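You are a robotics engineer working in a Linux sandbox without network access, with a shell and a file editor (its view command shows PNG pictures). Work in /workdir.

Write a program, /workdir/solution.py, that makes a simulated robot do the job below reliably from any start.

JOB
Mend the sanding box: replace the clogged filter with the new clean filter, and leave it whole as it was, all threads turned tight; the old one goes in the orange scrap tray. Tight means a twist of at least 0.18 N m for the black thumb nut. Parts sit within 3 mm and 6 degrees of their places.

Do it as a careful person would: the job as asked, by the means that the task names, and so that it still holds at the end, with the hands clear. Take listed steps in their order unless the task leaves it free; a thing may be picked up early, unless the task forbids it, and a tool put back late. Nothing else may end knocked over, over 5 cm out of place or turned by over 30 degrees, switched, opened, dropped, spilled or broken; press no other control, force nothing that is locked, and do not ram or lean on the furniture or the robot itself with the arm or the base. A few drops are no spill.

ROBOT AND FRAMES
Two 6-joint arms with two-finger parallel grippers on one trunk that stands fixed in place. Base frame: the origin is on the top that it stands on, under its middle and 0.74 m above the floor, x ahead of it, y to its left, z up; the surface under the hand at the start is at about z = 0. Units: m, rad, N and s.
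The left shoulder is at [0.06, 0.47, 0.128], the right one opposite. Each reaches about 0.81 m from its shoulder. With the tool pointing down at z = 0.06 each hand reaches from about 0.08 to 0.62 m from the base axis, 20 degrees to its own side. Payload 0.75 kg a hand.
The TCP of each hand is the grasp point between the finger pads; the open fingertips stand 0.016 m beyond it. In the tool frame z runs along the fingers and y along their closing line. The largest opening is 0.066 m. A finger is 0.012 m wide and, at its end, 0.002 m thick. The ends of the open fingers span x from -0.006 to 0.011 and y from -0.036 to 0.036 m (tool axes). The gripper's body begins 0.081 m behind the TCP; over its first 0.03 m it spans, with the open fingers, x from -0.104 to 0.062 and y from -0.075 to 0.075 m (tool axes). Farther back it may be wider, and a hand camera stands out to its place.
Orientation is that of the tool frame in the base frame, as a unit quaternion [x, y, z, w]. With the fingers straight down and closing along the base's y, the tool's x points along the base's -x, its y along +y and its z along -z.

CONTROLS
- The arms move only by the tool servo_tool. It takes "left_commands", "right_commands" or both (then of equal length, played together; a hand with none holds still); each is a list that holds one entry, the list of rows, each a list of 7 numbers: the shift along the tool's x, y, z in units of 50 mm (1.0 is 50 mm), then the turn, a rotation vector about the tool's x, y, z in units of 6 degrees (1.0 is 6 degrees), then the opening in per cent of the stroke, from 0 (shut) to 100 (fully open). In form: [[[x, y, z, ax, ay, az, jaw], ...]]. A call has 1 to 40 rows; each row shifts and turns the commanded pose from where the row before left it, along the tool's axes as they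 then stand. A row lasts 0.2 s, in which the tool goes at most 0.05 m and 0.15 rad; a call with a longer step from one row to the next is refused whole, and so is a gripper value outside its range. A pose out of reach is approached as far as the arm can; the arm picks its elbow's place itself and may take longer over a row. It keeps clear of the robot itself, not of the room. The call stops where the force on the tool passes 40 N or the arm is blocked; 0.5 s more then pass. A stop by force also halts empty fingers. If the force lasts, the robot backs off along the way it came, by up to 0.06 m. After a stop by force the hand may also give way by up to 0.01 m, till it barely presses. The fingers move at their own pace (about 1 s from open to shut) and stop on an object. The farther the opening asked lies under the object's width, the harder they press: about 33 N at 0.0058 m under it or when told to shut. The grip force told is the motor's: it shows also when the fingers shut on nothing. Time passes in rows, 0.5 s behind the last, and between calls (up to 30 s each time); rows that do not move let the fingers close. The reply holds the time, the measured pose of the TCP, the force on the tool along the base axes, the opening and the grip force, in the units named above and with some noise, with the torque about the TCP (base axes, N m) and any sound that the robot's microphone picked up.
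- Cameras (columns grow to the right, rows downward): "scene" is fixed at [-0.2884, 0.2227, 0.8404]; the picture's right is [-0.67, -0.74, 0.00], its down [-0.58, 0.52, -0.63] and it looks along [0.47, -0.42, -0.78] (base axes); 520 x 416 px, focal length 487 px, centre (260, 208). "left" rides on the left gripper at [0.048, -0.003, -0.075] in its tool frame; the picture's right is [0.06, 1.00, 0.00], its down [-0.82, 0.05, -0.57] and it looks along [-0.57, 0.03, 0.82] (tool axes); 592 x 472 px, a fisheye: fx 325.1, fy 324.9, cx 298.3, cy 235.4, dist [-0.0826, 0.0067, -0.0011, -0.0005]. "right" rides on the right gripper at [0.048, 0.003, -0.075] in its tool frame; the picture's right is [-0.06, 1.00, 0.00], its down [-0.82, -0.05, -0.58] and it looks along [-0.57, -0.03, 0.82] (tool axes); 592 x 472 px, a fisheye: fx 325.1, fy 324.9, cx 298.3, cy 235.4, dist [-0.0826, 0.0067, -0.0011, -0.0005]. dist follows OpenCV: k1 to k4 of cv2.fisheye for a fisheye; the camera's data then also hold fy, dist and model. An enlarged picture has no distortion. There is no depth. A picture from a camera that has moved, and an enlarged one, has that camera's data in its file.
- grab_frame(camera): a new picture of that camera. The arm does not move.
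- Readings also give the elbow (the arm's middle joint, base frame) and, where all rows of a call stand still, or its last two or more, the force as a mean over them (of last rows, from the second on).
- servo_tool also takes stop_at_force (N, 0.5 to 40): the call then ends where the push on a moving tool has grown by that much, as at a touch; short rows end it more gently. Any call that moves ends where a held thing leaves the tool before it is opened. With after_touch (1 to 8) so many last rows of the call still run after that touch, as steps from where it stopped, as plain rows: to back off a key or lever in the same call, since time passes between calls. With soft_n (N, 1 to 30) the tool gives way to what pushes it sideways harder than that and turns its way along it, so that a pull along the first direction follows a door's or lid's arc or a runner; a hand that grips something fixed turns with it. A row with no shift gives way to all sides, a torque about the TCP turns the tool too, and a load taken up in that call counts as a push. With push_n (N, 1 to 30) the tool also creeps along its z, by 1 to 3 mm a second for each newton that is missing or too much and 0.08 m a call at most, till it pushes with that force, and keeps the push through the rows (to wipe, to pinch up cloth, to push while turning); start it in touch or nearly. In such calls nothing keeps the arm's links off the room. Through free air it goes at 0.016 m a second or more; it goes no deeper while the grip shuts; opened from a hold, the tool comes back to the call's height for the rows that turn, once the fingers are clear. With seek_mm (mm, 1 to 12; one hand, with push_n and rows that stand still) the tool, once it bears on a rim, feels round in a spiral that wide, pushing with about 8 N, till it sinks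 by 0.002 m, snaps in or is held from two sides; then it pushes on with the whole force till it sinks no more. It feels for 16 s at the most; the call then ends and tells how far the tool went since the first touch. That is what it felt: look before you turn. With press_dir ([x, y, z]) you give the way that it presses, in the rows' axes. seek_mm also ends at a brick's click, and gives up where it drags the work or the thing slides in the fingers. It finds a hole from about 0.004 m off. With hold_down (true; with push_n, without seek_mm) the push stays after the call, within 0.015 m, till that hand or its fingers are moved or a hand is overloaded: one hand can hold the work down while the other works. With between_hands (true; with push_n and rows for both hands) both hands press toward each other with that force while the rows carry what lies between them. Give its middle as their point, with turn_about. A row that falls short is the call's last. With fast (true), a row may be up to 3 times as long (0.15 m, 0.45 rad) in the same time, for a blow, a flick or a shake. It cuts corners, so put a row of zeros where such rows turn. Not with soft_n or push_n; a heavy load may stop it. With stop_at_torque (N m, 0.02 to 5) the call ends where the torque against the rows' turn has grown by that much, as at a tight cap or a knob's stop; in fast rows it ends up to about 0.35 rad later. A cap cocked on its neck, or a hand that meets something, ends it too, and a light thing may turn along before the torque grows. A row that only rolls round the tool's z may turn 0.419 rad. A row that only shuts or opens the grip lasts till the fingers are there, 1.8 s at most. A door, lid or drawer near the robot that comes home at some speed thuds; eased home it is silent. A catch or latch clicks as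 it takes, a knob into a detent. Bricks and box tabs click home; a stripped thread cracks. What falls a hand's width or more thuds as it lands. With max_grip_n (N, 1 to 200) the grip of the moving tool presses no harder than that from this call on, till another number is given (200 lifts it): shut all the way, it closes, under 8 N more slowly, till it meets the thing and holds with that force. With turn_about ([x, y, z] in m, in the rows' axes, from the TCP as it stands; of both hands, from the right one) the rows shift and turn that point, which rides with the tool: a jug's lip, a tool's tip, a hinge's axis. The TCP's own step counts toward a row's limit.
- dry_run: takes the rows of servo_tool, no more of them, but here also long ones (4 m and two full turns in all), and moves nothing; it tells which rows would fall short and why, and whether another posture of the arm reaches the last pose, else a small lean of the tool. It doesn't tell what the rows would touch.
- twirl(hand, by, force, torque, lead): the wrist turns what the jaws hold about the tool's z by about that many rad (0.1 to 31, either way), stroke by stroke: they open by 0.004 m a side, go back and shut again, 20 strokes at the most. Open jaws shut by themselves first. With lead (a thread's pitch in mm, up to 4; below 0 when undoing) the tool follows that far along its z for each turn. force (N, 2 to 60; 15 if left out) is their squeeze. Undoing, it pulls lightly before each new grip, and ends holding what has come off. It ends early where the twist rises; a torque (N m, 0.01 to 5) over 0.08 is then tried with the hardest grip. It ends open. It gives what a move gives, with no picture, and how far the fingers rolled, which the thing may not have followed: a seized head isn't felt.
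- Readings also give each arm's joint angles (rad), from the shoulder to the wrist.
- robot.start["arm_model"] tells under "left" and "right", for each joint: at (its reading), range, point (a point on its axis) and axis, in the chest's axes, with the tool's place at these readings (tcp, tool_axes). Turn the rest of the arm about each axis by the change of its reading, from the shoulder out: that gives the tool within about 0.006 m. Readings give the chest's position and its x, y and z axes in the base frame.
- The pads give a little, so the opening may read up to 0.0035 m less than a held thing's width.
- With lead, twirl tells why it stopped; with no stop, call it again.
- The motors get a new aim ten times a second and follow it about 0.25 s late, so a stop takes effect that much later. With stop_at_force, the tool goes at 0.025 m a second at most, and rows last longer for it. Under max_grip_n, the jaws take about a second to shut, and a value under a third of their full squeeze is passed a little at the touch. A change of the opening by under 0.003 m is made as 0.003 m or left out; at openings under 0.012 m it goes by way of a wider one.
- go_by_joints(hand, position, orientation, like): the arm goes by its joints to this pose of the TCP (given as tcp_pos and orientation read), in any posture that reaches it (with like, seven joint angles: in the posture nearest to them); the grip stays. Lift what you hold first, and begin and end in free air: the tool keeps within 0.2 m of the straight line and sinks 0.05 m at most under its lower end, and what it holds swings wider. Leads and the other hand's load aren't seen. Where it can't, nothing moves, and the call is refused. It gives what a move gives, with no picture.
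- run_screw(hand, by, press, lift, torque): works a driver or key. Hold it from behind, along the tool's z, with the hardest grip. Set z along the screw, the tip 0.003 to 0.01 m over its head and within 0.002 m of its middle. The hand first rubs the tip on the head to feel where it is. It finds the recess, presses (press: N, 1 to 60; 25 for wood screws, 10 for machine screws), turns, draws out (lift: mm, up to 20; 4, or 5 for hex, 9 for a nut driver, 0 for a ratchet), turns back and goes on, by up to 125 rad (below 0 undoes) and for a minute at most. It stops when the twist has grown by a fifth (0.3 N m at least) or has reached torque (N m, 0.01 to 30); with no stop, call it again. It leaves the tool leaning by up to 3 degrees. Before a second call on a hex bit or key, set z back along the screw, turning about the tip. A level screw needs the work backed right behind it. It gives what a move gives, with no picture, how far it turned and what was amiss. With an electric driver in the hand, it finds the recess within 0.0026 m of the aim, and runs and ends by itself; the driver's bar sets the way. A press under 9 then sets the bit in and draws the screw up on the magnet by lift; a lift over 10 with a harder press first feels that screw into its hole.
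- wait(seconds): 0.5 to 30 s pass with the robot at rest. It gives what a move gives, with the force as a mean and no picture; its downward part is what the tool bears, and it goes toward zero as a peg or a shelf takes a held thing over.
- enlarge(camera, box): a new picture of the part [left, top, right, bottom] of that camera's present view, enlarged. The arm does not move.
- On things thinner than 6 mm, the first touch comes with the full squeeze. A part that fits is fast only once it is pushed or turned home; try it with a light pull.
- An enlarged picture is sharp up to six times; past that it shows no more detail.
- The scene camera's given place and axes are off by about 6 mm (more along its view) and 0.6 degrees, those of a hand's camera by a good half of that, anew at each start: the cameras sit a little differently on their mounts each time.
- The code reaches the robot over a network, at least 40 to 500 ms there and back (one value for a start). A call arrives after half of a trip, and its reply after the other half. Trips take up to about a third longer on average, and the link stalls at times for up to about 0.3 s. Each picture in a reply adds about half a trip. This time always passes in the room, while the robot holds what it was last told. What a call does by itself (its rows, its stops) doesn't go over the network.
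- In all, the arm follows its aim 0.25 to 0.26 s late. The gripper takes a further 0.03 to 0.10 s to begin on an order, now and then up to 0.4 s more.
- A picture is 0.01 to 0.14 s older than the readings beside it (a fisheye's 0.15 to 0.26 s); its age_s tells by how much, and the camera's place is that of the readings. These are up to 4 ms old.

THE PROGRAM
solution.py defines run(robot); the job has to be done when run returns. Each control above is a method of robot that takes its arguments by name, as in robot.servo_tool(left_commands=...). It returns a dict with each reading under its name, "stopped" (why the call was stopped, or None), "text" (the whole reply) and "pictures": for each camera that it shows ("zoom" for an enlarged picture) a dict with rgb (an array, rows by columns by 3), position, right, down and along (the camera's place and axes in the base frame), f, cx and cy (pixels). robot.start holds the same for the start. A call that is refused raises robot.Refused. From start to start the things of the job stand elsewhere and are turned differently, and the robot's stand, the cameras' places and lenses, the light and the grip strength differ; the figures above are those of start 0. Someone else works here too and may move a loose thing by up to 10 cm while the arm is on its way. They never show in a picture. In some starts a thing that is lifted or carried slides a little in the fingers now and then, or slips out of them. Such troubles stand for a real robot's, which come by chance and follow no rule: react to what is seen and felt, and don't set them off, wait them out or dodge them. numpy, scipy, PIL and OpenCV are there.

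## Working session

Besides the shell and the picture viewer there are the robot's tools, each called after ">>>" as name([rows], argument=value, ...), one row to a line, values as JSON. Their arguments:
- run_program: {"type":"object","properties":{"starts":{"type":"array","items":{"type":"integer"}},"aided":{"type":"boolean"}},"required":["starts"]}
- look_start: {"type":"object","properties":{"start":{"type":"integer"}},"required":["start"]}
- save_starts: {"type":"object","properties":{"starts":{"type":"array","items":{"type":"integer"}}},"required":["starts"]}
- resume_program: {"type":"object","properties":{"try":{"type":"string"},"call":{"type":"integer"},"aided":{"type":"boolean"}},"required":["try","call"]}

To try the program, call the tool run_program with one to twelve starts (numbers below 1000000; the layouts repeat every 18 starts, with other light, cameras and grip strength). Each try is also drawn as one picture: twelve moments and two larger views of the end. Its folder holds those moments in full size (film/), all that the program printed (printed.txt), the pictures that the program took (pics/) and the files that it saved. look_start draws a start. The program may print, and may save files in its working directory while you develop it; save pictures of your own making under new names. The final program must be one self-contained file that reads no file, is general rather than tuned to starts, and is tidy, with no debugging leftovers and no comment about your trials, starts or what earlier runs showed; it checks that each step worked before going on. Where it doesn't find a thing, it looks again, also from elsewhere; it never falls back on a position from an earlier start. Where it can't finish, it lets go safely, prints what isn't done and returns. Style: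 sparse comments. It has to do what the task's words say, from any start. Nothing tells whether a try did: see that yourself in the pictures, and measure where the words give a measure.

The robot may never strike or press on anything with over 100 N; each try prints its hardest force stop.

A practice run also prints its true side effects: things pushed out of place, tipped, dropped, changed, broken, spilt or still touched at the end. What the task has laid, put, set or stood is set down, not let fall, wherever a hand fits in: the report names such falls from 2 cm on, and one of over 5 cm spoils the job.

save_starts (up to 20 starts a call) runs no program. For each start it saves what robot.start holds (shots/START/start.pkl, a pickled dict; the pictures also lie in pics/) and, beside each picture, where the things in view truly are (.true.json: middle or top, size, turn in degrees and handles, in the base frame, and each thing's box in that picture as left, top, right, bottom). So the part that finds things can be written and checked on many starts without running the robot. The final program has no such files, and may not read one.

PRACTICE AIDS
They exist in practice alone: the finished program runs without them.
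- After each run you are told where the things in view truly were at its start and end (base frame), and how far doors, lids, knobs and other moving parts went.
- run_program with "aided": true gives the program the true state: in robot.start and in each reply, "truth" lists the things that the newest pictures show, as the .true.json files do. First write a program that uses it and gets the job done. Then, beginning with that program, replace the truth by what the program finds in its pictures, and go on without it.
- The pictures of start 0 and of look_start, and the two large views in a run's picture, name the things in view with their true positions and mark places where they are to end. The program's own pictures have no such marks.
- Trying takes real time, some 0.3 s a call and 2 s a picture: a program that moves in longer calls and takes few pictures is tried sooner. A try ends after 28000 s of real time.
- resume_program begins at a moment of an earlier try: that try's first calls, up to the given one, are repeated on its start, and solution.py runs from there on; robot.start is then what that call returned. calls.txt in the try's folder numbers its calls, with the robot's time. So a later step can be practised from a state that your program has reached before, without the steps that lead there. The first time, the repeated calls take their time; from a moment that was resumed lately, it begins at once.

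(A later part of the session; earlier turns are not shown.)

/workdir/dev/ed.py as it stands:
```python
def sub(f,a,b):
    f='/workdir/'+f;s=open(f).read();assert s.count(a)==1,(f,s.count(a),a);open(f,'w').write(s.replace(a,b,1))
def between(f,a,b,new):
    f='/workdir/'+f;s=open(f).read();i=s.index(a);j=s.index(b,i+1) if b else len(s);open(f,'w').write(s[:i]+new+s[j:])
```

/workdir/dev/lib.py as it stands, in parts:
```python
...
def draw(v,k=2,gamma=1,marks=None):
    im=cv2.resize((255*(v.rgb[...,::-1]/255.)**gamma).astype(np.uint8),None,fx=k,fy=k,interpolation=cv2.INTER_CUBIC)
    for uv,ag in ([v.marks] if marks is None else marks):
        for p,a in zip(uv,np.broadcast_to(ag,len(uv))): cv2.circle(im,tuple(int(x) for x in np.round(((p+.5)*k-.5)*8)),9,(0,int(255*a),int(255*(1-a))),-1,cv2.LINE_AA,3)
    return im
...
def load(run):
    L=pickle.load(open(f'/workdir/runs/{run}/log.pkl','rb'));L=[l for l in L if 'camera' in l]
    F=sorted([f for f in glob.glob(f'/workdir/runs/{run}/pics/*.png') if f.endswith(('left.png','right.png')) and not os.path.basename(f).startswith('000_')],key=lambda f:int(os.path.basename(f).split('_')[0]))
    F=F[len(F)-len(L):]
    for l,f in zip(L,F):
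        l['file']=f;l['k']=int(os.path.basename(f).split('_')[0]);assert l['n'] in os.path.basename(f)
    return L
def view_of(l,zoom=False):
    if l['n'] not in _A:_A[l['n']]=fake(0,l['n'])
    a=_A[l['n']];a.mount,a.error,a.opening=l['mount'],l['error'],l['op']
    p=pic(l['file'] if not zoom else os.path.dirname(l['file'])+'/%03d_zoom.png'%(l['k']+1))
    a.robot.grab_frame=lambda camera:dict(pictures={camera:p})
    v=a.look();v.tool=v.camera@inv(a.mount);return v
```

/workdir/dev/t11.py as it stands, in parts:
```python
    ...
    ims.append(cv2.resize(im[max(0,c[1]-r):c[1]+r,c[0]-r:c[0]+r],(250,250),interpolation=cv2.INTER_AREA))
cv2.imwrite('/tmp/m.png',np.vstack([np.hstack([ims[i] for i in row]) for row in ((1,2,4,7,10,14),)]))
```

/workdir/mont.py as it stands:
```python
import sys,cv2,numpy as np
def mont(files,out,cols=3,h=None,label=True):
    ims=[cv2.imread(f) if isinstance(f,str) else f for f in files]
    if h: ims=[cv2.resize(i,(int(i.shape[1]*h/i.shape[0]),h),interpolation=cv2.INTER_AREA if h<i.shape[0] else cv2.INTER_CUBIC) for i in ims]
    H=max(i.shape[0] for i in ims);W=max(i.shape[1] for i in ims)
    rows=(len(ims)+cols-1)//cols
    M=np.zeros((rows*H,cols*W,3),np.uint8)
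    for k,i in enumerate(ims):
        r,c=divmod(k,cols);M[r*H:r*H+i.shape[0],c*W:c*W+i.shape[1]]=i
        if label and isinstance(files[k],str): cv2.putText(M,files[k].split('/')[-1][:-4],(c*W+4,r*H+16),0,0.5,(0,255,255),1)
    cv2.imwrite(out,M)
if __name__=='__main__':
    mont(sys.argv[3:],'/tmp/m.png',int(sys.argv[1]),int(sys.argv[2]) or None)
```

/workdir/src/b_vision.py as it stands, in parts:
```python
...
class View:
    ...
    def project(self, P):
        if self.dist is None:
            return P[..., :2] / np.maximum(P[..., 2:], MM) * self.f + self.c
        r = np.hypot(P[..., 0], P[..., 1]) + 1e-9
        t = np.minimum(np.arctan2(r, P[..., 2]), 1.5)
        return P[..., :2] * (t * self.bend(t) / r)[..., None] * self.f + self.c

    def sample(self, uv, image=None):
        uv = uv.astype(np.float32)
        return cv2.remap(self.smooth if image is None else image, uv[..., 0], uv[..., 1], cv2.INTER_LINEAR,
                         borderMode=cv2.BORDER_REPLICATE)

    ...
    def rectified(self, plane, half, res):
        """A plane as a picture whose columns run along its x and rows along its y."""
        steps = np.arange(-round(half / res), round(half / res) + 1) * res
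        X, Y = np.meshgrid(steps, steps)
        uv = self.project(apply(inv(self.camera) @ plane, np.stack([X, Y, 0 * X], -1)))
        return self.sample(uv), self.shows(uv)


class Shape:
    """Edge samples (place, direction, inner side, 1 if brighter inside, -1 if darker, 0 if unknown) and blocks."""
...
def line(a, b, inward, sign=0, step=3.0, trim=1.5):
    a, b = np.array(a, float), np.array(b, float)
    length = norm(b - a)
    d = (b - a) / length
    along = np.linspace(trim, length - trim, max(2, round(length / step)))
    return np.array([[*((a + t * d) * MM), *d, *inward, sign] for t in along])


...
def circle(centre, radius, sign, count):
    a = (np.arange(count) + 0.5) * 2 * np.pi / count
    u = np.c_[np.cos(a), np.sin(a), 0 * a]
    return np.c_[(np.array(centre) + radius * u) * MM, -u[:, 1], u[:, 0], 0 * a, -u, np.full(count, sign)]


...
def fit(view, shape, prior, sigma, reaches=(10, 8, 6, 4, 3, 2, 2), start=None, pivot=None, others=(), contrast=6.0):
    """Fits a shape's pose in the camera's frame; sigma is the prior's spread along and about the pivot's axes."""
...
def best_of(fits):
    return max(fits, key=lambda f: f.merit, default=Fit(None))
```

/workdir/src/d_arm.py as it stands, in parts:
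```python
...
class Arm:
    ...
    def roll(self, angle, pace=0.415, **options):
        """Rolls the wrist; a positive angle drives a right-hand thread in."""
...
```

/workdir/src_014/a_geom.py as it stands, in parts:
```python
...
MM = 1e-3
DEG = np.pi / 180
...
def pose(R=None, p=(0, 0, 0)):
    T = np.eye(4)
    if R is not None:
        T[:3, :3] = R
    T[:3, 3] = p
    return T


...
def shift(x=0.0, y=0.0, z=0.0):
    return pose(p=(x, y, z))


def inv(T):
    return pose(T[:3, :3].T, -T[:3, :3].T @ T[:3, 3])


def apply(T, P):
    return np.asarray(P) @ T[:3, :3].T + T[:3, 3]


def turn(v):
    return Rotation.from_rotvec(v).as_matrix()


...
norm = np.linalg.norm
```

```bash
cd /workdir && cat > dev/nutv.py <<'E'
NUT_STEPS = ((13.6, -9, 0), (6.9, -15, -9))  # radius and extent along the axis of the disc and of the hub
NUT_MIDDLE = shift(z=-4.5 * MM)
ATTITUDES = [turn([0, 0, a]) @ turn([0, tilt * DEG, 0]) for tilt, n in ((0, 1), (33, 6), (90, 12), (150, 4), (180, 1))
             for a in np.arange(n) * 2 * np.pi / n]


def loose_nut_shape(eye):
    """The edges of a nut that show from a point in its own frame."""
    side = np.cross((0, 0, 1), eye + (1e-6, 0, 0))
    side /= norm(side)
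    edges = [circle((0, 0, z), 3.1, -1, 16) for z in (0, -15) if abs(eye[2]) > 0.35 * norm(eye)]
    for r, *ends in NUT_STEPS:
        edges += [circle((0, 0, z), r, 0, round(3.5 * r)) for z in ends]
        edges += [line(*(s * r * side + (0, 0, z) for z in ends), -s * side, -1, 1.8, 1) for s in (1, -1)
                  if abs(eye[2]) < 0.8 * norm(eye)]
    E = np.vstack(edges)
    sight = E[:, None, :3] + (eye - E[:, None, :3]) / norm(eye) * np.arange(1, 30)[:, None] * MM
    radius, z = norm(sight[..., :2], axis=2) / MM, sight[..., 2] / MM
    covered = sum((radius < r - 0.15) & (low < z) & (z < high) for r, low, high in NUT_STEPS)
    return Shape([E[~covered.any(1)]])


def nut_clearance(R):
    """How high the middle of a nut's disc is over the floor, in an attitude."""
    across = np.sqrt(max(0, 1 - R[2, 2] ** 2))
    return max(r * across - (z + 4.5) * R[2, 2] for r, *ends in NUT_STEPS for z in ends) * MM


def fit_nut(view, middle, R, starts=((0, 0, 0),), reaches=(6, 4, 3, 2, 2), **options):
    prior, pivot = inv(view.camera) @ pose(R, middle) @ inv(NUT_MIDDLE), inv(view.camera) @ shift(*middle)
    lean = 0.02 if abs(R[2, 2]) > 0.97 else 0.15
    shape = loose_nut_shape(inv(prior)[:3, 3])
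    return [fit(view, shape, prior, [0.006, 0.006, 0.004, lean, lean, 0.25], reaches,
                pivot @ shift(*d) @ inv(pivot) @ prior, pivot, contrast=3.0, **options) for d in starts]


def dark_spots(view, plane, radius, count=6, res=1.25 * MM):
    """Points of a plane at which the picture shows a dark spot of about a nut's size."""
    image, shown = view.rectified(plane, radius + 0.025, res)
    value = np.log(np.where(shown, image.max(2), 255) + 10)
    wide, fine = (cv2.morphologyEx(value, cv2.MORPH_CLOSE, cv2.getStructuringElement(cv2.MORPH_ELLIPSE, (n, n)))
                  for n in (33, 7))
    depth = cv2.GaussianBlur(wide - fine, (0, 0), 5)
    rows, cols = np.nonzero((depth >= cv2.dilate(depth, np.ones((11, 11), np.uint8))) & (depth > 0.08))
    order = np.argsort(-depth[rows, cols])[:count]
    return apply(plane, np.c_[cols - len(depth) // 2, rows - len(depth) // 2, 0 * rows][order] * res)


def search_nut(view, centre, radius, floors, count, **options):
    eye, fits = view.camera[:3, 3], []
    for spot in dark_spots(view, shift(*centre), radius, count):
        for floor in floors:
            for R in ATTITUDES:
                middle = eye + (spot - eye) * (eye[2] - floor - nut_clearance(R)) / (eye[2] - spot[2])
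                fits += fit_nut(view, middle, R, **options)
    return fits
E
cat > dev/t12.py <<'E'
exec(open('/workdir/dev/lib.py').read());exec(open('/workdir/dev/nutv.py').read())
import time
cases=[]
for r in ('015_start27','015_start29','015_start32','015_start33','015_start1','015_start4'):
    for l in load(r):
        if 'nut' in l.get('part','') and (l['camera']@inv(l['mount']))[2,3]>0.2: cases.append((r,l))
for r,l in cases[:int(sys.argv[1])]:
    v=view_of(l);t=time.time()
    c=np.r_[apply(v.tool,(-0.06,0,0))[:2],0.05]
    F=search_nut(v,c,0.2,(0.005,0.087),int(sys.argv[2]))
    nuts=[t_ for t_ in l['truth'] if t_['name']=='black thumb nut']
    def who(f):
        W=v.camera@f.T@NUT_MIDDLE;uv=v.project((f.T@NUT_MIDDLE)[:3,3])
        d=[norm(uv-v.project(apply(inv(v.camera),n['centre']))) for n in nuts]
        return int(np.argmin(d)) if d and min(d)<28 else -1
    out=[]
    W_=[who(f) for f in F]
    for k in list(range(len(nuts)))+[-1]:
        b=best_of(f for f,w in zip(F,W_) if w==k)
        tr='t%d z%.0f'%(nuts[k]['tilt'],nuts[k]['centre'][2]*1e3) if k>=0 else 'junk'
        if b.T is None: out.append(tr+':none');continue
        W=v.camera@b.T@NUT_MIDDLE
        out.append('%s: %.2f m%.0f t%.0f z%.0f'%(tr,b.share,b.merit,np.arccos(W[2,2])/DEG,W[2,3]*1e3))
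    print(r[9:],l['call'],'%.0fs'%(time.time()-t),' | '.join(out))
E
python3 dev/t12.py 30 8
```

```text
27 211 2s t0 z18: 0.43 m26 t180 z92 | t180 z18: 0.69 m60 t180 z15 | junk: 0.61 m35 t90 z102
27 665 2s t0 z18:none | t180 z18: 0.75 m80 t180 z12 | junk: 0.68 m51 t89 z101
27 819 2s t0 z94: 0.76 m68 t144 z17 | t180 z95: 0.44 m26 t149 z16 | junk: 0.69 m49 t93 z19
27 821 2s t0 z94: 0.49 m24 t47 z17 | t180 z95: 0.76 m71 t180 z95 | junk: 0.68 m46 t36 z102
29 104 2s t0 z18: 0.72 m56 t10 z22 | t0 z94: 0.52 m25 t29 z16 | junk: 0.61 m28 t87 z99
29 238 2s t0 z18: 0.46 m28 t150 z96 | t33 z97: 0.74 m54 t33 z100 | junk: 0.64 m41 t88 z21
29 240 2s t0 z18: 0.60 m32 t22 z20 | t33 z97: 0.49 m32 t143 z14 | junk: 0.60 m42 t86 z100
29 243 2s t0 z18:none | t33 z97: 0.41 m20 t150 z16 | junk: 0.67 m54 t91 z100
29 248 2s t0 z18: 0.60 m46 t164 z17 | t33 z97:none | junk: 0.53 m37 t74 z101
29 251 2s t0 z18: 0.43 m25 t90 z18 | t33 z97:none | junk: 0.49 m28 t81 z18
29 255 2s t0 z18: 0.49 m25 t25 z17 | t33 z97: 0.76 m57 t32 z100 | junk: 0.60 m43 t88 z18
29 257 2s t0 z18:none | t33 z97:none | junk: 0.59 m36 t91 z20
29 259 2s t0 z18:none | t33 z97:none | junk: 0.60 m35 t90 z19
29 266 2s t0 z18:none | t33 z97:none | junk: 0.60 m34 t139 z16
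32 97 2s t180 z95: 0.50 m29 t147 z98 | t0 z94:none | junk: 0.62 m46 t85 z101
32 99 2s t180 z95:none | t0 z94:none | junk: 0.54 m30 t93 z102
32 102 2s t180 z95: 0.50 m30 t157 z16 | t0 z94:none | junk: 0.63 m47 t80 z101
32 106 2s t180 z95:none | t0 z94:none | junk: 0.56 m32 t92 z102
32 109 2s t180 z95: 0.55 m27 t39 z99 | t0 z94:none | junk: 0.54 m35 t137 z16
32 111 2s t180 z95: 0.69 m60 t180 z92 | t0 z94: 0.42 m18 t42 z16 | junk: 0.58 m35 t92 z20
32 113 2s t180 z95: 0.61 m32 t26 z97 | t0 z94: 0.49 m24 t103 z100 | junk: 0.58 m40 t85 z100
32 128 2s t180 z95: 0.64 m35 t25 z99 | t0 z94: 0.40 m23 t78 z100 | junk: 0.60 m42 t82 z103
32 143 2s t180 z95: 0.66 m38 t0 z96 | t0 z94: 0.48 m23 t43 z16 | junk: 0.59 m40 t83 z104
32 159 2s t180 z95: 0.65 m37 t0 z95 | t0 z94: 0.50 m25 t103 z100 | junk: 0.57 m39 t83 z102
32 175 2s t180 z95: 0.67 m40 t0 z95 | t0 z94: 0.42 m25 t78 z100 | junk: 0.55 m36 t84 z102
33 106 2s t0 z100: 0.68 m46 t0 z103 | t0 z94:none | junk: 0.60 m43 t85 z18
33 108 2s t0 z100:none | t0 z94: 0.47 m31 t81 z99 | junk: 0.61 m38 t90 z19
33 132 2s t180 z95: 0.40 m19 t86 z18 | t0 z94: 0.45 m24 t148 z15 | junk: 0.61 m45 t81 z102
33 134 2s t180 z95: 0.34 m17 t85 z102 | t0 z94:none | junk: 0.58 m33 t80 z20
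33 136 2s t180 z95: 0.43 m23 t90 z19 | t0 z94:none | junk: 0.67 m59 t89 z19
```

```bash
cd /workdir && cat > dev/t13.py <<'E'
exec(open('/workdir/dev/lib.py').read());exec(open('/workdir/dev/nutv.py').read())
ims=[]
for r,c_ in (('015_start27',211),('015_start27',665),('015_start27',819),('015_start29',238),('015_start32',97),('015_start33',132),('015_start1',210),('015_start32',159)):
    l=[l for l in load(r) if l['call']==c_][0];v=view_of(l)
    c=np.r_[apply(v.tool,(-0.06,0,0))[:2],0.05]
    im=draw(v,1,.7,[])
    for i,p in enumerate(dark_spots(v,shift(*c),0.2,8)):
        uv=v.project(apply(inv(v.camera),p)).astype(int);cv2.circle(im,tuple(map(int,uv)),3,(0,0,255),-1);cv2.putText(im,str(i),tuple(map(int,uv+5)),0,.5,(0,255,255),1)
    cv2.putText(im,'%s %d'%(r[9:],c_),(110,20),0,.6,(0,255,255),2)
    ims.append(im[:400,100:490])
cv2.imwrite('/tmp/m.png',np.vstack([np.hstack(ims[:4]),np.hstack(ims[4:])]))
E
python3 dev/t13.py
```

```text
(no output)
```

View /tmp/m.png

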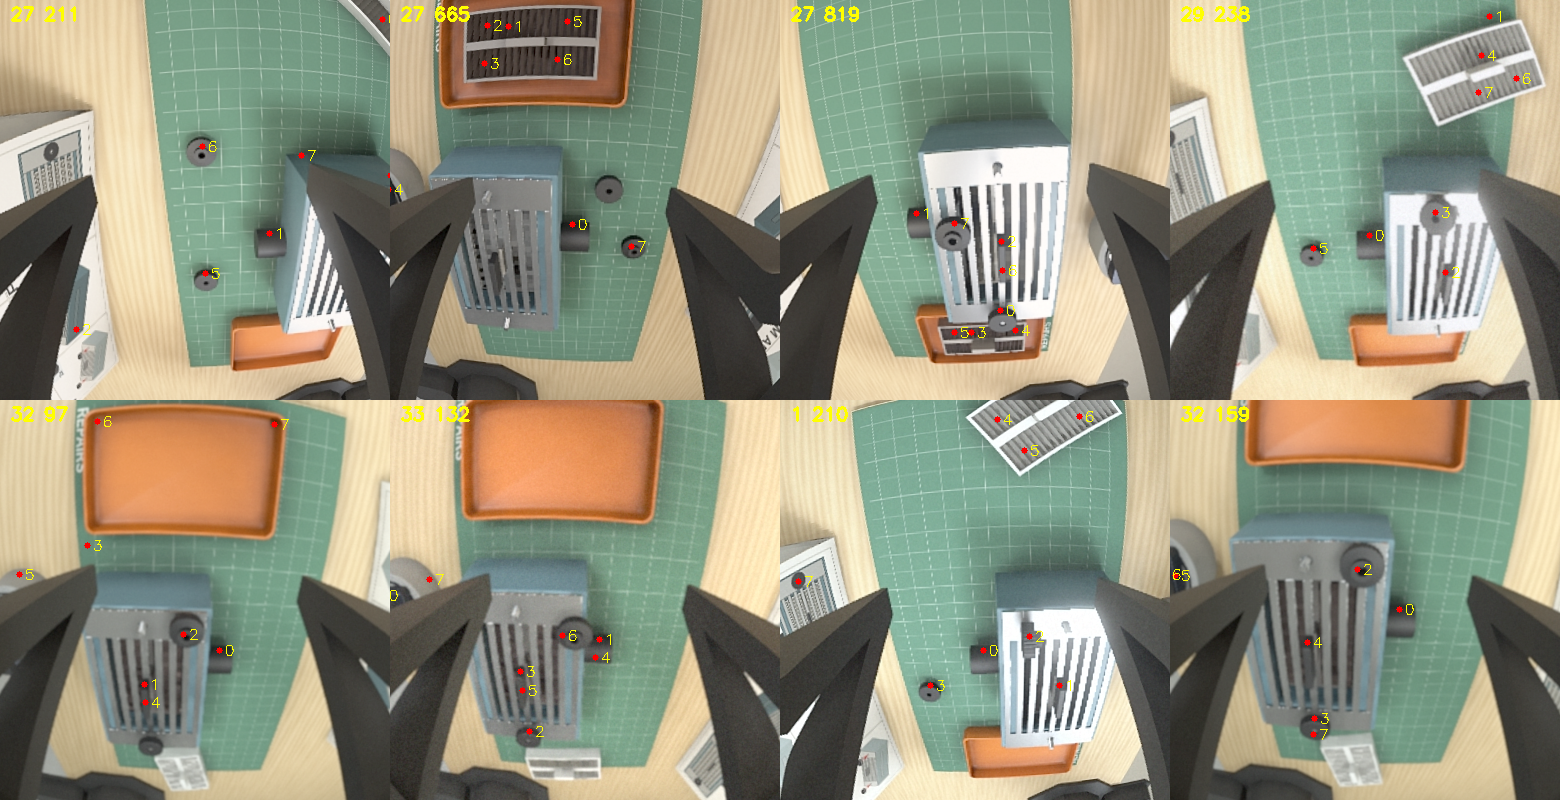

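```bash
cd /workdir && python3 - <<'E'
exec(open('dev/ed.py').read())
between('dev/nutv.py','def fit_nut',None,'''def paleness(rgb):
    """Low for black and grey, high for what is bright or coloured."""
    return np.log(3 * rgb.max(-1) - 2 * rgb.min(-1) + 10)


def stands_out(view, found, shape):
    """The share of the ground round a fitted shape that is paler than the shape."""
    hull = cv2.convexHull(view.project(apply(found.T, shape.edges[:, :3])).astype(np.float32))[:, 0]
    hull = np.vstack([hull + (np.roll(hull, 1, 0) - hull) * t for t in (0, 1 / 3, 2 / 3)])
    middle = hull.mean(0)
    inner = paleness(view.sample(middle + (hull - middle) * np.array([0.15, 0.3, 0.45, 0.6])[:, None, None]))
    outer = paleness(view.sample(middle + (hull - middle) * np.array([1.15, 1.3])[:, None, None])).max(0)
    weight = norm(hull - np.roll(hull, 1, 0), axis=1)
    return np.average(outer > np.percentile(inner, 85) + 0.15)


def fit_nut(view, middle, R, starts=((0, 0, 0),), reaches=(6, 4, 3, 2, 2), **options):
    prior, pivot = inv(view.camera) @ pose(R, middle) @ inv(NUT_MIDDLE), inv(view.camera) @ shift(*middle)
    lean = 0.02 if abs(R[2, 2]) > 0.97 else 0.15
    shape = loose_nut_shape(inv(prior)[:3, 3])
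    fits = [fit(view, shape, prior, [0.006, 0.006, 0.004, lean, lean, 0.25], reaches,
                pivot @ shift(*d) @ inv(pivot) @ prior, pivot, contrast=3.0, **options) for d in starts]
    for f in fits:
        f.out = stands_out(view, f, shape)
    return fits


def dark_spots(view, plane, radius, count=6, res=1.25 * MM):
    """Points of a plane at which the picture shows a dark spot of about a nut's size."""
    image, shown = view.rectified(plane, radius + 0.025, res)
    closed = lambda image, kernel: cv2.morphologyEx(image, cv2.MORPH_CLOSE, kernel.astype(np.uint8))
    fine = closed(np.where(shown, paleness(image), 5), np.ones((6, 6)))
    lines = np.ones((1, 37)), np.ones((37, 1)), np.eye(27), np.eye(27)[::-1]
    depth = cv2.GaussianBlur(np.min([closed(fine, k) for k in lines], 0) - fine, (0, 0), 5)
    rows, cols = np.nonzero((depth >= cv2.dilate(depth, np.ones((11, 11), np.uint8))) & (depth > 0.03))
    order = np.argsort(-depth[rows, cols])[:count]
    return apply(plane, np.c_[cols - len(depth) // 2, rows - len(depth) // 2, 0 * rows][order] * res)


def search_nut(view, centre, radius, floors, count, **options):
    eye, fits = view.camera[:3, 3], []
    for spot in dark_spots(view, shift(*centre), radius, count):
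        for floor in floors:
            for R in ATTITUDES:
                middle = eye + (spot - eye) * (eye[2] - floor - nut_clearance(R)) / (eye[2] - spot[2])
                fits += fit_nut(view, middle, R, **options)
    return fits
''')
E
python3 dev/t13.py
```

```text
(no output)
```

View /tmp/m.png

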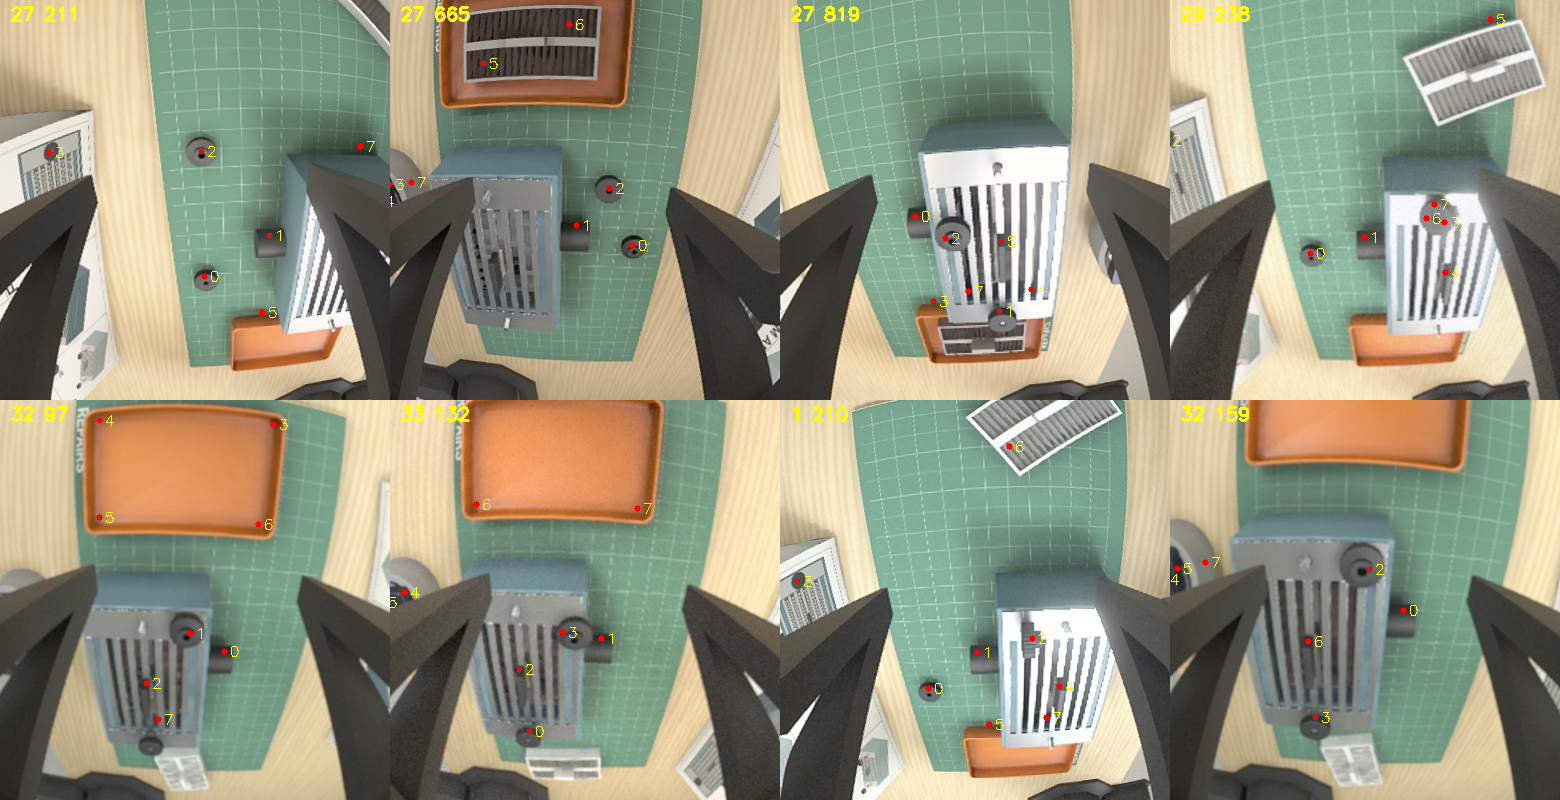

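```bash
cd /workdir && python3 - <<'E'
exec(open('dev/ed.py').read())
between('dev/nutv.py','def stands_out','def dark_spots','''def stands_out(view, shape, T, moves):
    """For each move in the picture, how much of the ground round a shape is paler than the shape."""
    hull = cv2.convexHull(view.project(apply(T, shape.edges[:, :3])).astype(np.float32))[:, 0]
    hull = np.vstack([hull, hull[:1]])
    way = np.r_[0, np.cumsum(norm(np.diff(hull, axis=0), axis=1))]
    rim = np.c_[tuple(np.interp(np.arange(24) / 24 * way[-1], way, u) for u in hull.T)]
    rings = rim.mean(0) + (rim - rim.mean(0)) * np.array([0.35, 0.6, 0.82, 1.15, 1.3])[:, None, None]
    pale = paleness(view.sample(rings.reshape(-1, 2) + moves[:, None])).reshape(-1, 5, 24)
    inner = np.percentile(pale[:, :3], 88, axis=(1, 2))
    return np.clip((pale[:, 3:].mean(1) - inner[:, None]) / 0.3, -0.3, 1).mean(1)


def fit_nut(view, middle, R, spread, **options):
    """Fits a loose nut in an attitude, with the middle of its disc within a spread of a point."""
    back = inv(view.camera)
    shape = loose_nut_shape(inv(back @ pose(R, middle) @ inv(NUT_MIDDLE))[:3, 3])
    steps = np.arange(-spread, spread + 1e-6, 2 * MM)
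    points = middle + np.array([(x, y, 0) for x in steps for y in steps])
    moves = view.project(apply(back, points)) - view.project(apply(back, middle))
    middle = points[stands_out(view, shape, back @ pose(R, middle) @ inv(NUT_MIDDLE), moves).argmax()]
    lean = 0.02 if abs(R[2, 2]) > 0.97 else 0.15
    found = fit(view, shape, back @ pose(R, middle) @ inv(NUT_MIDDLE), [0.006, 0.006, 0.004, lean, lean, 0.25],
                (8, 6, 4, 3, 2, 2), pivot=back @ shift(*middle), contrast=3.0, **options)
    found.out = stands_out(view, shape, found.T, np.zeros((1, 2)))[0]
    return found


''')
sub('dev/nutv.py','fits += fit_nut(view, middle, R, **options)','fits.append(fit_nut(view, middle, R, 0.012, **options))')
sub('dev/nutv.py','np.ones((1, 37)), np.ones((37, 1)), np.eye(27), np.eye(27)[::-1]','np.ones((1, 45)), np.ones((45, 1)), np.eye(33), np.eye(33)[::-1]')
E
cat > dev/t12.py <<'E'
exec(open('/workdir/dev/lib.py').read());exec(open('/workdir/dev/nutv.py').read())
import time
cases=[]
for r in ('015_start27','015_start29','015_start32','015_start33','015_start1','015_start4'):
    for l in load(r):
        if 'nut' in l.get('part','') and (l['camera']@inv(l['mount']))[2,3]>0.2: cases.append((r,l))
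for r,l in cases[::int(sys.argv[1])]:
    v=view_of(l);t=time.time()
    c=np.r_[apply(v.tool,(-0.06,0,0))[:2],0.05]
    F=search_nut(v,c,0.2,(0.005,0.087),int(sys.argv[2]))
    bx=[t_ for t_ in l['truth'] if t_['name']=='sanding box'];by=bx[0]['centre'][1] if bx else -0.045
    def ok(f):
        p=(v.camera@f.T@NUT_MIDDLE)[:3,3];m=max(abs(p[0]-.16)-.056,abs(p[1]-by)-.094)
        return m<0.005 if p[2]>.06 else m>0
    F=[f for f in F if ok(f)]
    for f in F: f.merit*=max(f.out,0)
    nuts=[t_ for t_ in l['truth'] if t_['name']=='black thumb nut']
    marks=[n['centre'] for n in nuts]+[(.231,by,.045),(.16,by,.096)]
    def who(f):
        uv=v.project((f.T@NUT_MIDDLE)[:3,3])
        d=[norm(uv-v.project(apply(inv(v.camera),m))) for m in marks]
        return int(np.argmin(d)) if min(d)<28 else -1
    out=[]
    W_=[who(f) for f in F]
    for k in list(range(len(marks)))+[-1]:
        b=best_of(f for f,w in zip(F,W_) if w==k)
        tr='junk' if k<0 else 'T%d' %nuts[k]['tilt'] if k<len(nuts) else ('port','tab')[k-len(nuts)]
        if b.T is None:
            if tr[0]=='T':out.append(tr+':-')
            continue
        W=v.camera@b.T@NUT_MIDDLE
        out.append('%s %.2f/%.2f m%.0f'%(tr,b.share,b.out,b.merit)+(' t%.0f'%(np.arccos(W[2,2])/DEG) if tr[0]=='T' else ''))
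    print(r[9:],l['call'],'%.0fs'%(time.time()-t),'|'.join(out))
E
python3 dev/t12.py 2 8
```

```text
27 211 3s T0 0.80/0.98 m63 t0|T180 0.70/1.00 m62 t180|port 0.45/0.49 m12|junk 0.66/0.52 m27
27 819 3s T0 0.74/0.30 m16 t0|T180 0.78/0.68 m52 t179|port 0.61/0.95 m35|tab 0.62/0.35 m16|junk 0.65/0.62 m31
29 104 3s T0 0.74/1.00 m59 t6|T0 0.61/0.70 m16 t85|port 0.45/0.51 m11|junk 0.61/0.81 m27
29 240 3s T0 0.85/0.91 m67 t0|T33 0.67/0.65 m30 t32|port 0.46/0.86 m19|tab 0.58/0.68 m27|junk 0.60/0.55 m21
29 248 3s T0 0.72/0.82 m45 t0|T33:-|port 0.37/0.74 m12|junk 0.60/0.49 m18
29 255 3s T0 0.82/0.81 m40 t0|T33 0.77/0.88 m51 t32|port 0.38/0.74 m15|tab 0.56/0.48 m18|junk 0.54/0.38 m11
29 259 3s T0 0.79/0.96 m53 t0|T33:-|port 0.57/0.78 m15|tab 0.53/0.49 m5|junk 0.39/0.36 m7
32 97 3s T180 0.63/0.90 m45 t180|T0:-|port 0.48/0.86 m19|tab 0.62/0.41 m19|junk 0.45/0.13 m3
32 102 3s T180 0.69/0.89 m59 t180|T0:-|port 0.58/0.99 m34|tab 0.57/0.41 m14|junk 0.42/0.53 m10
32 109 3s T180 0.60/0.84 m42 t180|T0:-|port 0.40/0.70 m12|junk 0.75/0.36 m23
32 113 3s T180 0.65/0.87 m46 t180|T0 0.64/0.83 m35 t0|port 0.51/0.55 m15|tab 0.65/0.60 m30|junk 0.49/0.63 m15
32 143 3s T180 0.69/0.87 m52 t180|T0 0.65/0.88 m38 t0|port 0.53/0.53 m15|tab 0.66/0.27 m14|junk 0.36/0.53 m8
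32 175 3s T180 0.70/0.89 m53 t180|T0 0.68/0.87 m41 t0|port 0.38/0.86 m13|tab 0.55/0.41 m15|junk 0.50/0.36 m9
33 108 3s T0 0.64/0.71 m25 t27|T0 0.70/0.84 m42 t1|port 0.40/0.77 m13|tab 0.46/0.57 m10|junk 0.37/0.74 m14
33 134 3s T180:-|T0:-|port 0.58/0.84 m28|junk 0.32/0.55 m8
33 140 3s T180:-|T0:-|junk 0.40/0.42 m9
33 145 3s T180 0.51/0.62 m20 t148|T0 0.62/0.84 m34 t0|port 0.43/0.67 m12|tab 0.54/0.34 m10|junk 0.48/0.48 m11
33 149 3s T180 0.61/0.52 m25 t176|T0 0.67/0.85 m39 t0|port 0.54/0.44 m13|tab 0.56/0.48 m18|junk 0.40/0.45 m8
33 187 3s T180 0.71/0.57 m36 t180|T0 0.67/0.83 m37 t0|port 0.45/0.75 m17|tab 0.63/0.20 m9|junk 0.37/0.39 m7
1 210 3s T0 0.84/0.97 m69 t0|T90 0.68/0.73 m34 t92|port 0.41/0.70 m12|tab 0.47/0.47 m12|junk 0.81/0.62 m42
1 214 3s T0 0.88/0.92 m76 t0|T90 0.64/0.86 m42 t90|port 0.61/1.00 m38|tab 0.49/0.66 m13|junk 0.67/0.72 m39
1 221 3s T0 0.78/0.95 m58 t1|T90 0.62/0.82 m32 t90|port 0.41/0.53 m11|tab 0.55/0.43 m19|junk 0.61/0.58 m22
1 770 3s T0 0.84/1.00 m74 t0|T90:-|port 0.45/0.91 m19|junk 0.50/0.73 m21
1 776 3s T0:-|T90:-|junk 0.50/0.68 m17
1 781 3s T0:-|T90 0.62/0.86 m39 t88|port 0.40/0.79 m12|tab 0.31/0.08 m1|junk 0.84/0.45 m20
4 105 3s T0 0.74/0.73 m35 t0|T0 0.66/0.90 m34 t23|port 0.55/0.95 m29|tab 0.45/0.01 m0|junk 0.40/0.24 m4
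```

```bash
cd /workdir && cat > dev/t14.py <<'E'
exec(open('/workdir/dev/lib.py').read());exec(open('/workdir/dev/nutv.py').read())
res=[]
for r in sorted(glob.glob('runs/01[345]_*')):
    r=os.path.basename(r)
    for l in load(r):
        if 'nut' not in l.get('part','') or 'found' not in l or l['prior'] is None: continue
        tool=l['camera']@inv(l['mount'])
        if tool[2,3]>0.2: continue
        v=view_of(l);nuts=[t for t in l['truth'] if t['name']=='black thumb nut']
        if not nuts: continue
        m=(l['prior']@NUT_MIDDLE)[:3,3];n=min(nuts,key=lambda t:norm(np.array(t['centre'])-m))
        there=norm((np.array(n['centre'])-m)[:2])<.02
        floor=m[2]-.0105+(.006 if n['tilt']>170 and r[:3]=='015' else 0)*0
        eye=v.camera[:3,3];F=[]
        for R in ATTITUDES:
            F.append(fit_nut(v,eye+(m-eye)*(eye[2]-floor-nut_clearance(R))/(eye[2]-m[2]),R,0.008))
        for f in F:f.share*=max(f.out,0)**.5;f.merit=f.share**2*f.count
        b=best_of(F);W=v.camera@b.T;t=np.arccos(W[2,2])/DEG
        others=max(f.merit for f in F if abs(np.arccos((v.camera@f.T)[2,2])/DEG-n['tilt'])>14)
        res.append((r,l['call'],there,n['tilt'],t,b.share,b.out,b.merit,others,(tool[2,3]-m[2])*1e3,*((W[:3,3]-l['found'][:3,3])*1e3)))
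pickle.dump(res,open('/tmp/res.pkl','wb'))
A=np.array([x[2:] for x in res],float)
up=(A[:,0]==1)&(A[:,1]<5)
print('upright',up.sum(),'share',np.percentile(A[up,3],[0,2,10,50]),'tilt',np.percentile(A[up,2],[50,90,98,100]),'diff',A[up,8:].mean(0),A[up,8:].std(0))
for x in res:
    if not x[2] or abs(x[3]-x[4])>12 or x[5]<.5 : print(x[0][4:],x[1],x[2],x[3],np.round(x[4:10],2))
E
python3 dev/t14.py | cut -c1-140 | head -50
```

```text
upright 203 share [0.2  0.23 0.42 0.67] tilt [  0.82  29.43 142.87 179.74] diff [-0.03 -0.21  1.5 ] [0.46 2.03 3.23]
start0 223 True 0 [ 0.92  0.48  0.52 19.72 16.77 50.64]
start0 681 True 0 [28.11  0.35  0.48 10.23 10.23 29.86]
start0 685 True 0 [33.29  0.29  0.43  6.52  6.52 11.23]
start2 1560 True 0 [22.9   0.31  0.91  9.99  9.99 28.15]
start2 1562 True 0 [179.62   0.21   0.56   5.61   5.61  11.51]
start3 657 True 0 [ 0.83  0.46  0.57 17.91 12.29 28.23]
start3 660 True 0 [30.76  0.26  0.39  5.43  5.43 10.4 ]
start5 713 True 0 [31.01  0.51  0.75 21.95 21.95 29.49]
start5 715 True 0 [29.62  0.21  0.55  3.95  3.95 11.47]
start7 590 True 0 [24.74  0.33  0.85  9.93  9.93 28.12]
start7 592 True 0 [179.67   0.25   0.56   7.48   7.48  10.32]
start19 232 True 0 [25.53  0.54  0.7  24.49 24.49 50.23]
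start19 479 True 0 [179.74   0.35   1.    15.25  15.25  10.65]
start19 613 True 0 [179.44   0.21   0.59   5.4    5.4   10.24]
start22 605 True 0 [ 0.83  0.5   0.7  21.44 15.37 30.14]
start22 607 True 0 [ 0.82  0.42  0.58 15.47  4.88 10.84]
start24 516 True 0 [34.95  0.39  0.98 12.72 12.72 11.25]
start24 713 True 0 [32.36  0.48  0.84 19.14 19.14 29.73]
start24 716 True 0 [28.65  0.33  0.72  8.85  8.85 10.98]
start26 659 False 8 [ 0.56  0.59  0.87 29.69 26.55 53.34]
start26 662 False 0 [36.12  0.02  0.03  0.04  0.04 29.16]
start26 663 False 0 [32.48  0.03  0.02  0.05  0.05 28.45]
start26 670 False 0 [  0.07   0.    -0.06   0.     0.   147.31]
start26 675 True 0 [28.51  0.43  0.76 15.52 15.52 54.82]
start26 681 True 0 [31.2   0.37  0.67 11.28 11.28 30.13]
start26 692 True 0 [143.06   0.26   0.51   5.75   5.75  11.52]
start28 646 True 0 [31.75  0.49  0.75 19.69 19.69 28.76]
start28 650 True 0 [138.24   0.25   0.53   5.59   5.59  10.3 ]
start30 660 True 0 [31.15  0.5   0.84 21.4  21.4  28.99]
start30 665 True 0 [30.06  0.23  0.72  4.8   4.8  10.97]
start31 606 True 0 [34.83  0.47  1.   17.79 17.79 10.48]
start31 747 True 0 [83.41  0.25  0.62  6.73  6.73 12.07]
start35 653 True 0 [30.64  0.32  0.82  8.79  8.79 29.74]
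start35 655 True 0 [87.67  0.2   0.56  3.72  3.72 11.27]
start1 216 False 0 [ 23.37   0.44   1.    18.63  18.63 118.63]
start1 223 True 0 [ 22.13   0.71   1.    43.52  43.52 122.76]
start1 256 True 0 [36.62  0.5   0.87 20.35 20.35 10.71]
start1 741 False 0 [  0.11   0.    -0.09   0.     0.   136.98]
start1 785 True 0 [ 24.05   0.72   1.    45.14  45.14 123.22]
start27 220 True 180 [178.79   0.46   0.59  26.03   4.25  10.17]
start27 675 True 0 [ 0.87  0.48  0.73 20.01 11.92 28.52]
start27 678 True 0 [ 0.13  0.47  0.63 19.2   7.83 10.12]
start27 802 True 180 [29.62  0.55  0.94 25.05 25.05 28.57]
start27 804 True 180 [33.51  0.27  0.95  6.04  6.04 11.2 ]
start27 827 True 180 [90.09  0.25  0.75  7.39  7.39 28.75]
start27 829 True 180 [87.85  0.28  0.45  5.33  5.33 10.66]
start29 253 False 0 [ 82.88   0.25   0.69   8.31   8.31 111.22]
start29 261 False 0 [  0.04   0.    -0.13   0.     0.   112.82]
start32 116 True 180 [ 0.05  0.57  0.84 27.36 27.36 55.08]
```

```bash
cd /workdir && ls && ls src dev runs | head -100 && wc -l src/*.py && cat mk.sh
```

```text
__pycache__
dev
mk.sh
mont.py
pics
runs
shots
solution.py
src
src_014
start0
dev:
boxfit.py
e1.py
e2.py
e3.py
e4.py
e5.py
e6.py
e7.py
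e8.py
e_job_old.py
ed.py
err.pkl
fing.pkl
fing.py
fing2.py
kin.py
ld.py
lib.py
lib0.py
mock.py
nutv.py
obox.py
obox2.py
plot.py
sumr.sh
t1.py
t10.py
t11.py
t12.py
t13.py
t14.py
t2.py
t3.py
t4.py
t5.py
t6.py
t7.py
t8.py
t9.py
vis.py

runs:
002_start4
003_start4
004_start4
005_start0
005_start14
005_start4
006_start0
006_start14
007_start0
008_start0
009_start0
009_start1
009_start7
010_start0
010_start1
010_start4
010_start7
011_start0
011_start1
011_start4
011_start7
012_start0
013_start0
013_start1
013_start2
013_start3
013_start5
013_start7
014_start19
014_start22
014_start24
014_start26
014_start27
014_start28
014_start29
014_start30
014_start31
014_start32
014_start33
014_start35
015_start1
015_start27
015_start29
015_start32
015_start33
015_start4

src:
a_geom.py
b_vision.py
c_shapes.py
d_arm.py
e_job.py
y_drop.py
z_dev.py
  102 src/a_geom.py
  218 src/b_vision.py
   78 src/c_shapes.py
  183 src/d_arm.py
  584 src/e_job.py
   21 src/y_drop.py
   43 src/z_dev.py
 1229 total
#!/bin/bash
cd /workdir; cat src/a_geom.py src/b_vision.py src/c_shapes.py src/d_arm.py "$@" src/z_dev.py > solution.py; python3 -m py_compile solution.py
```

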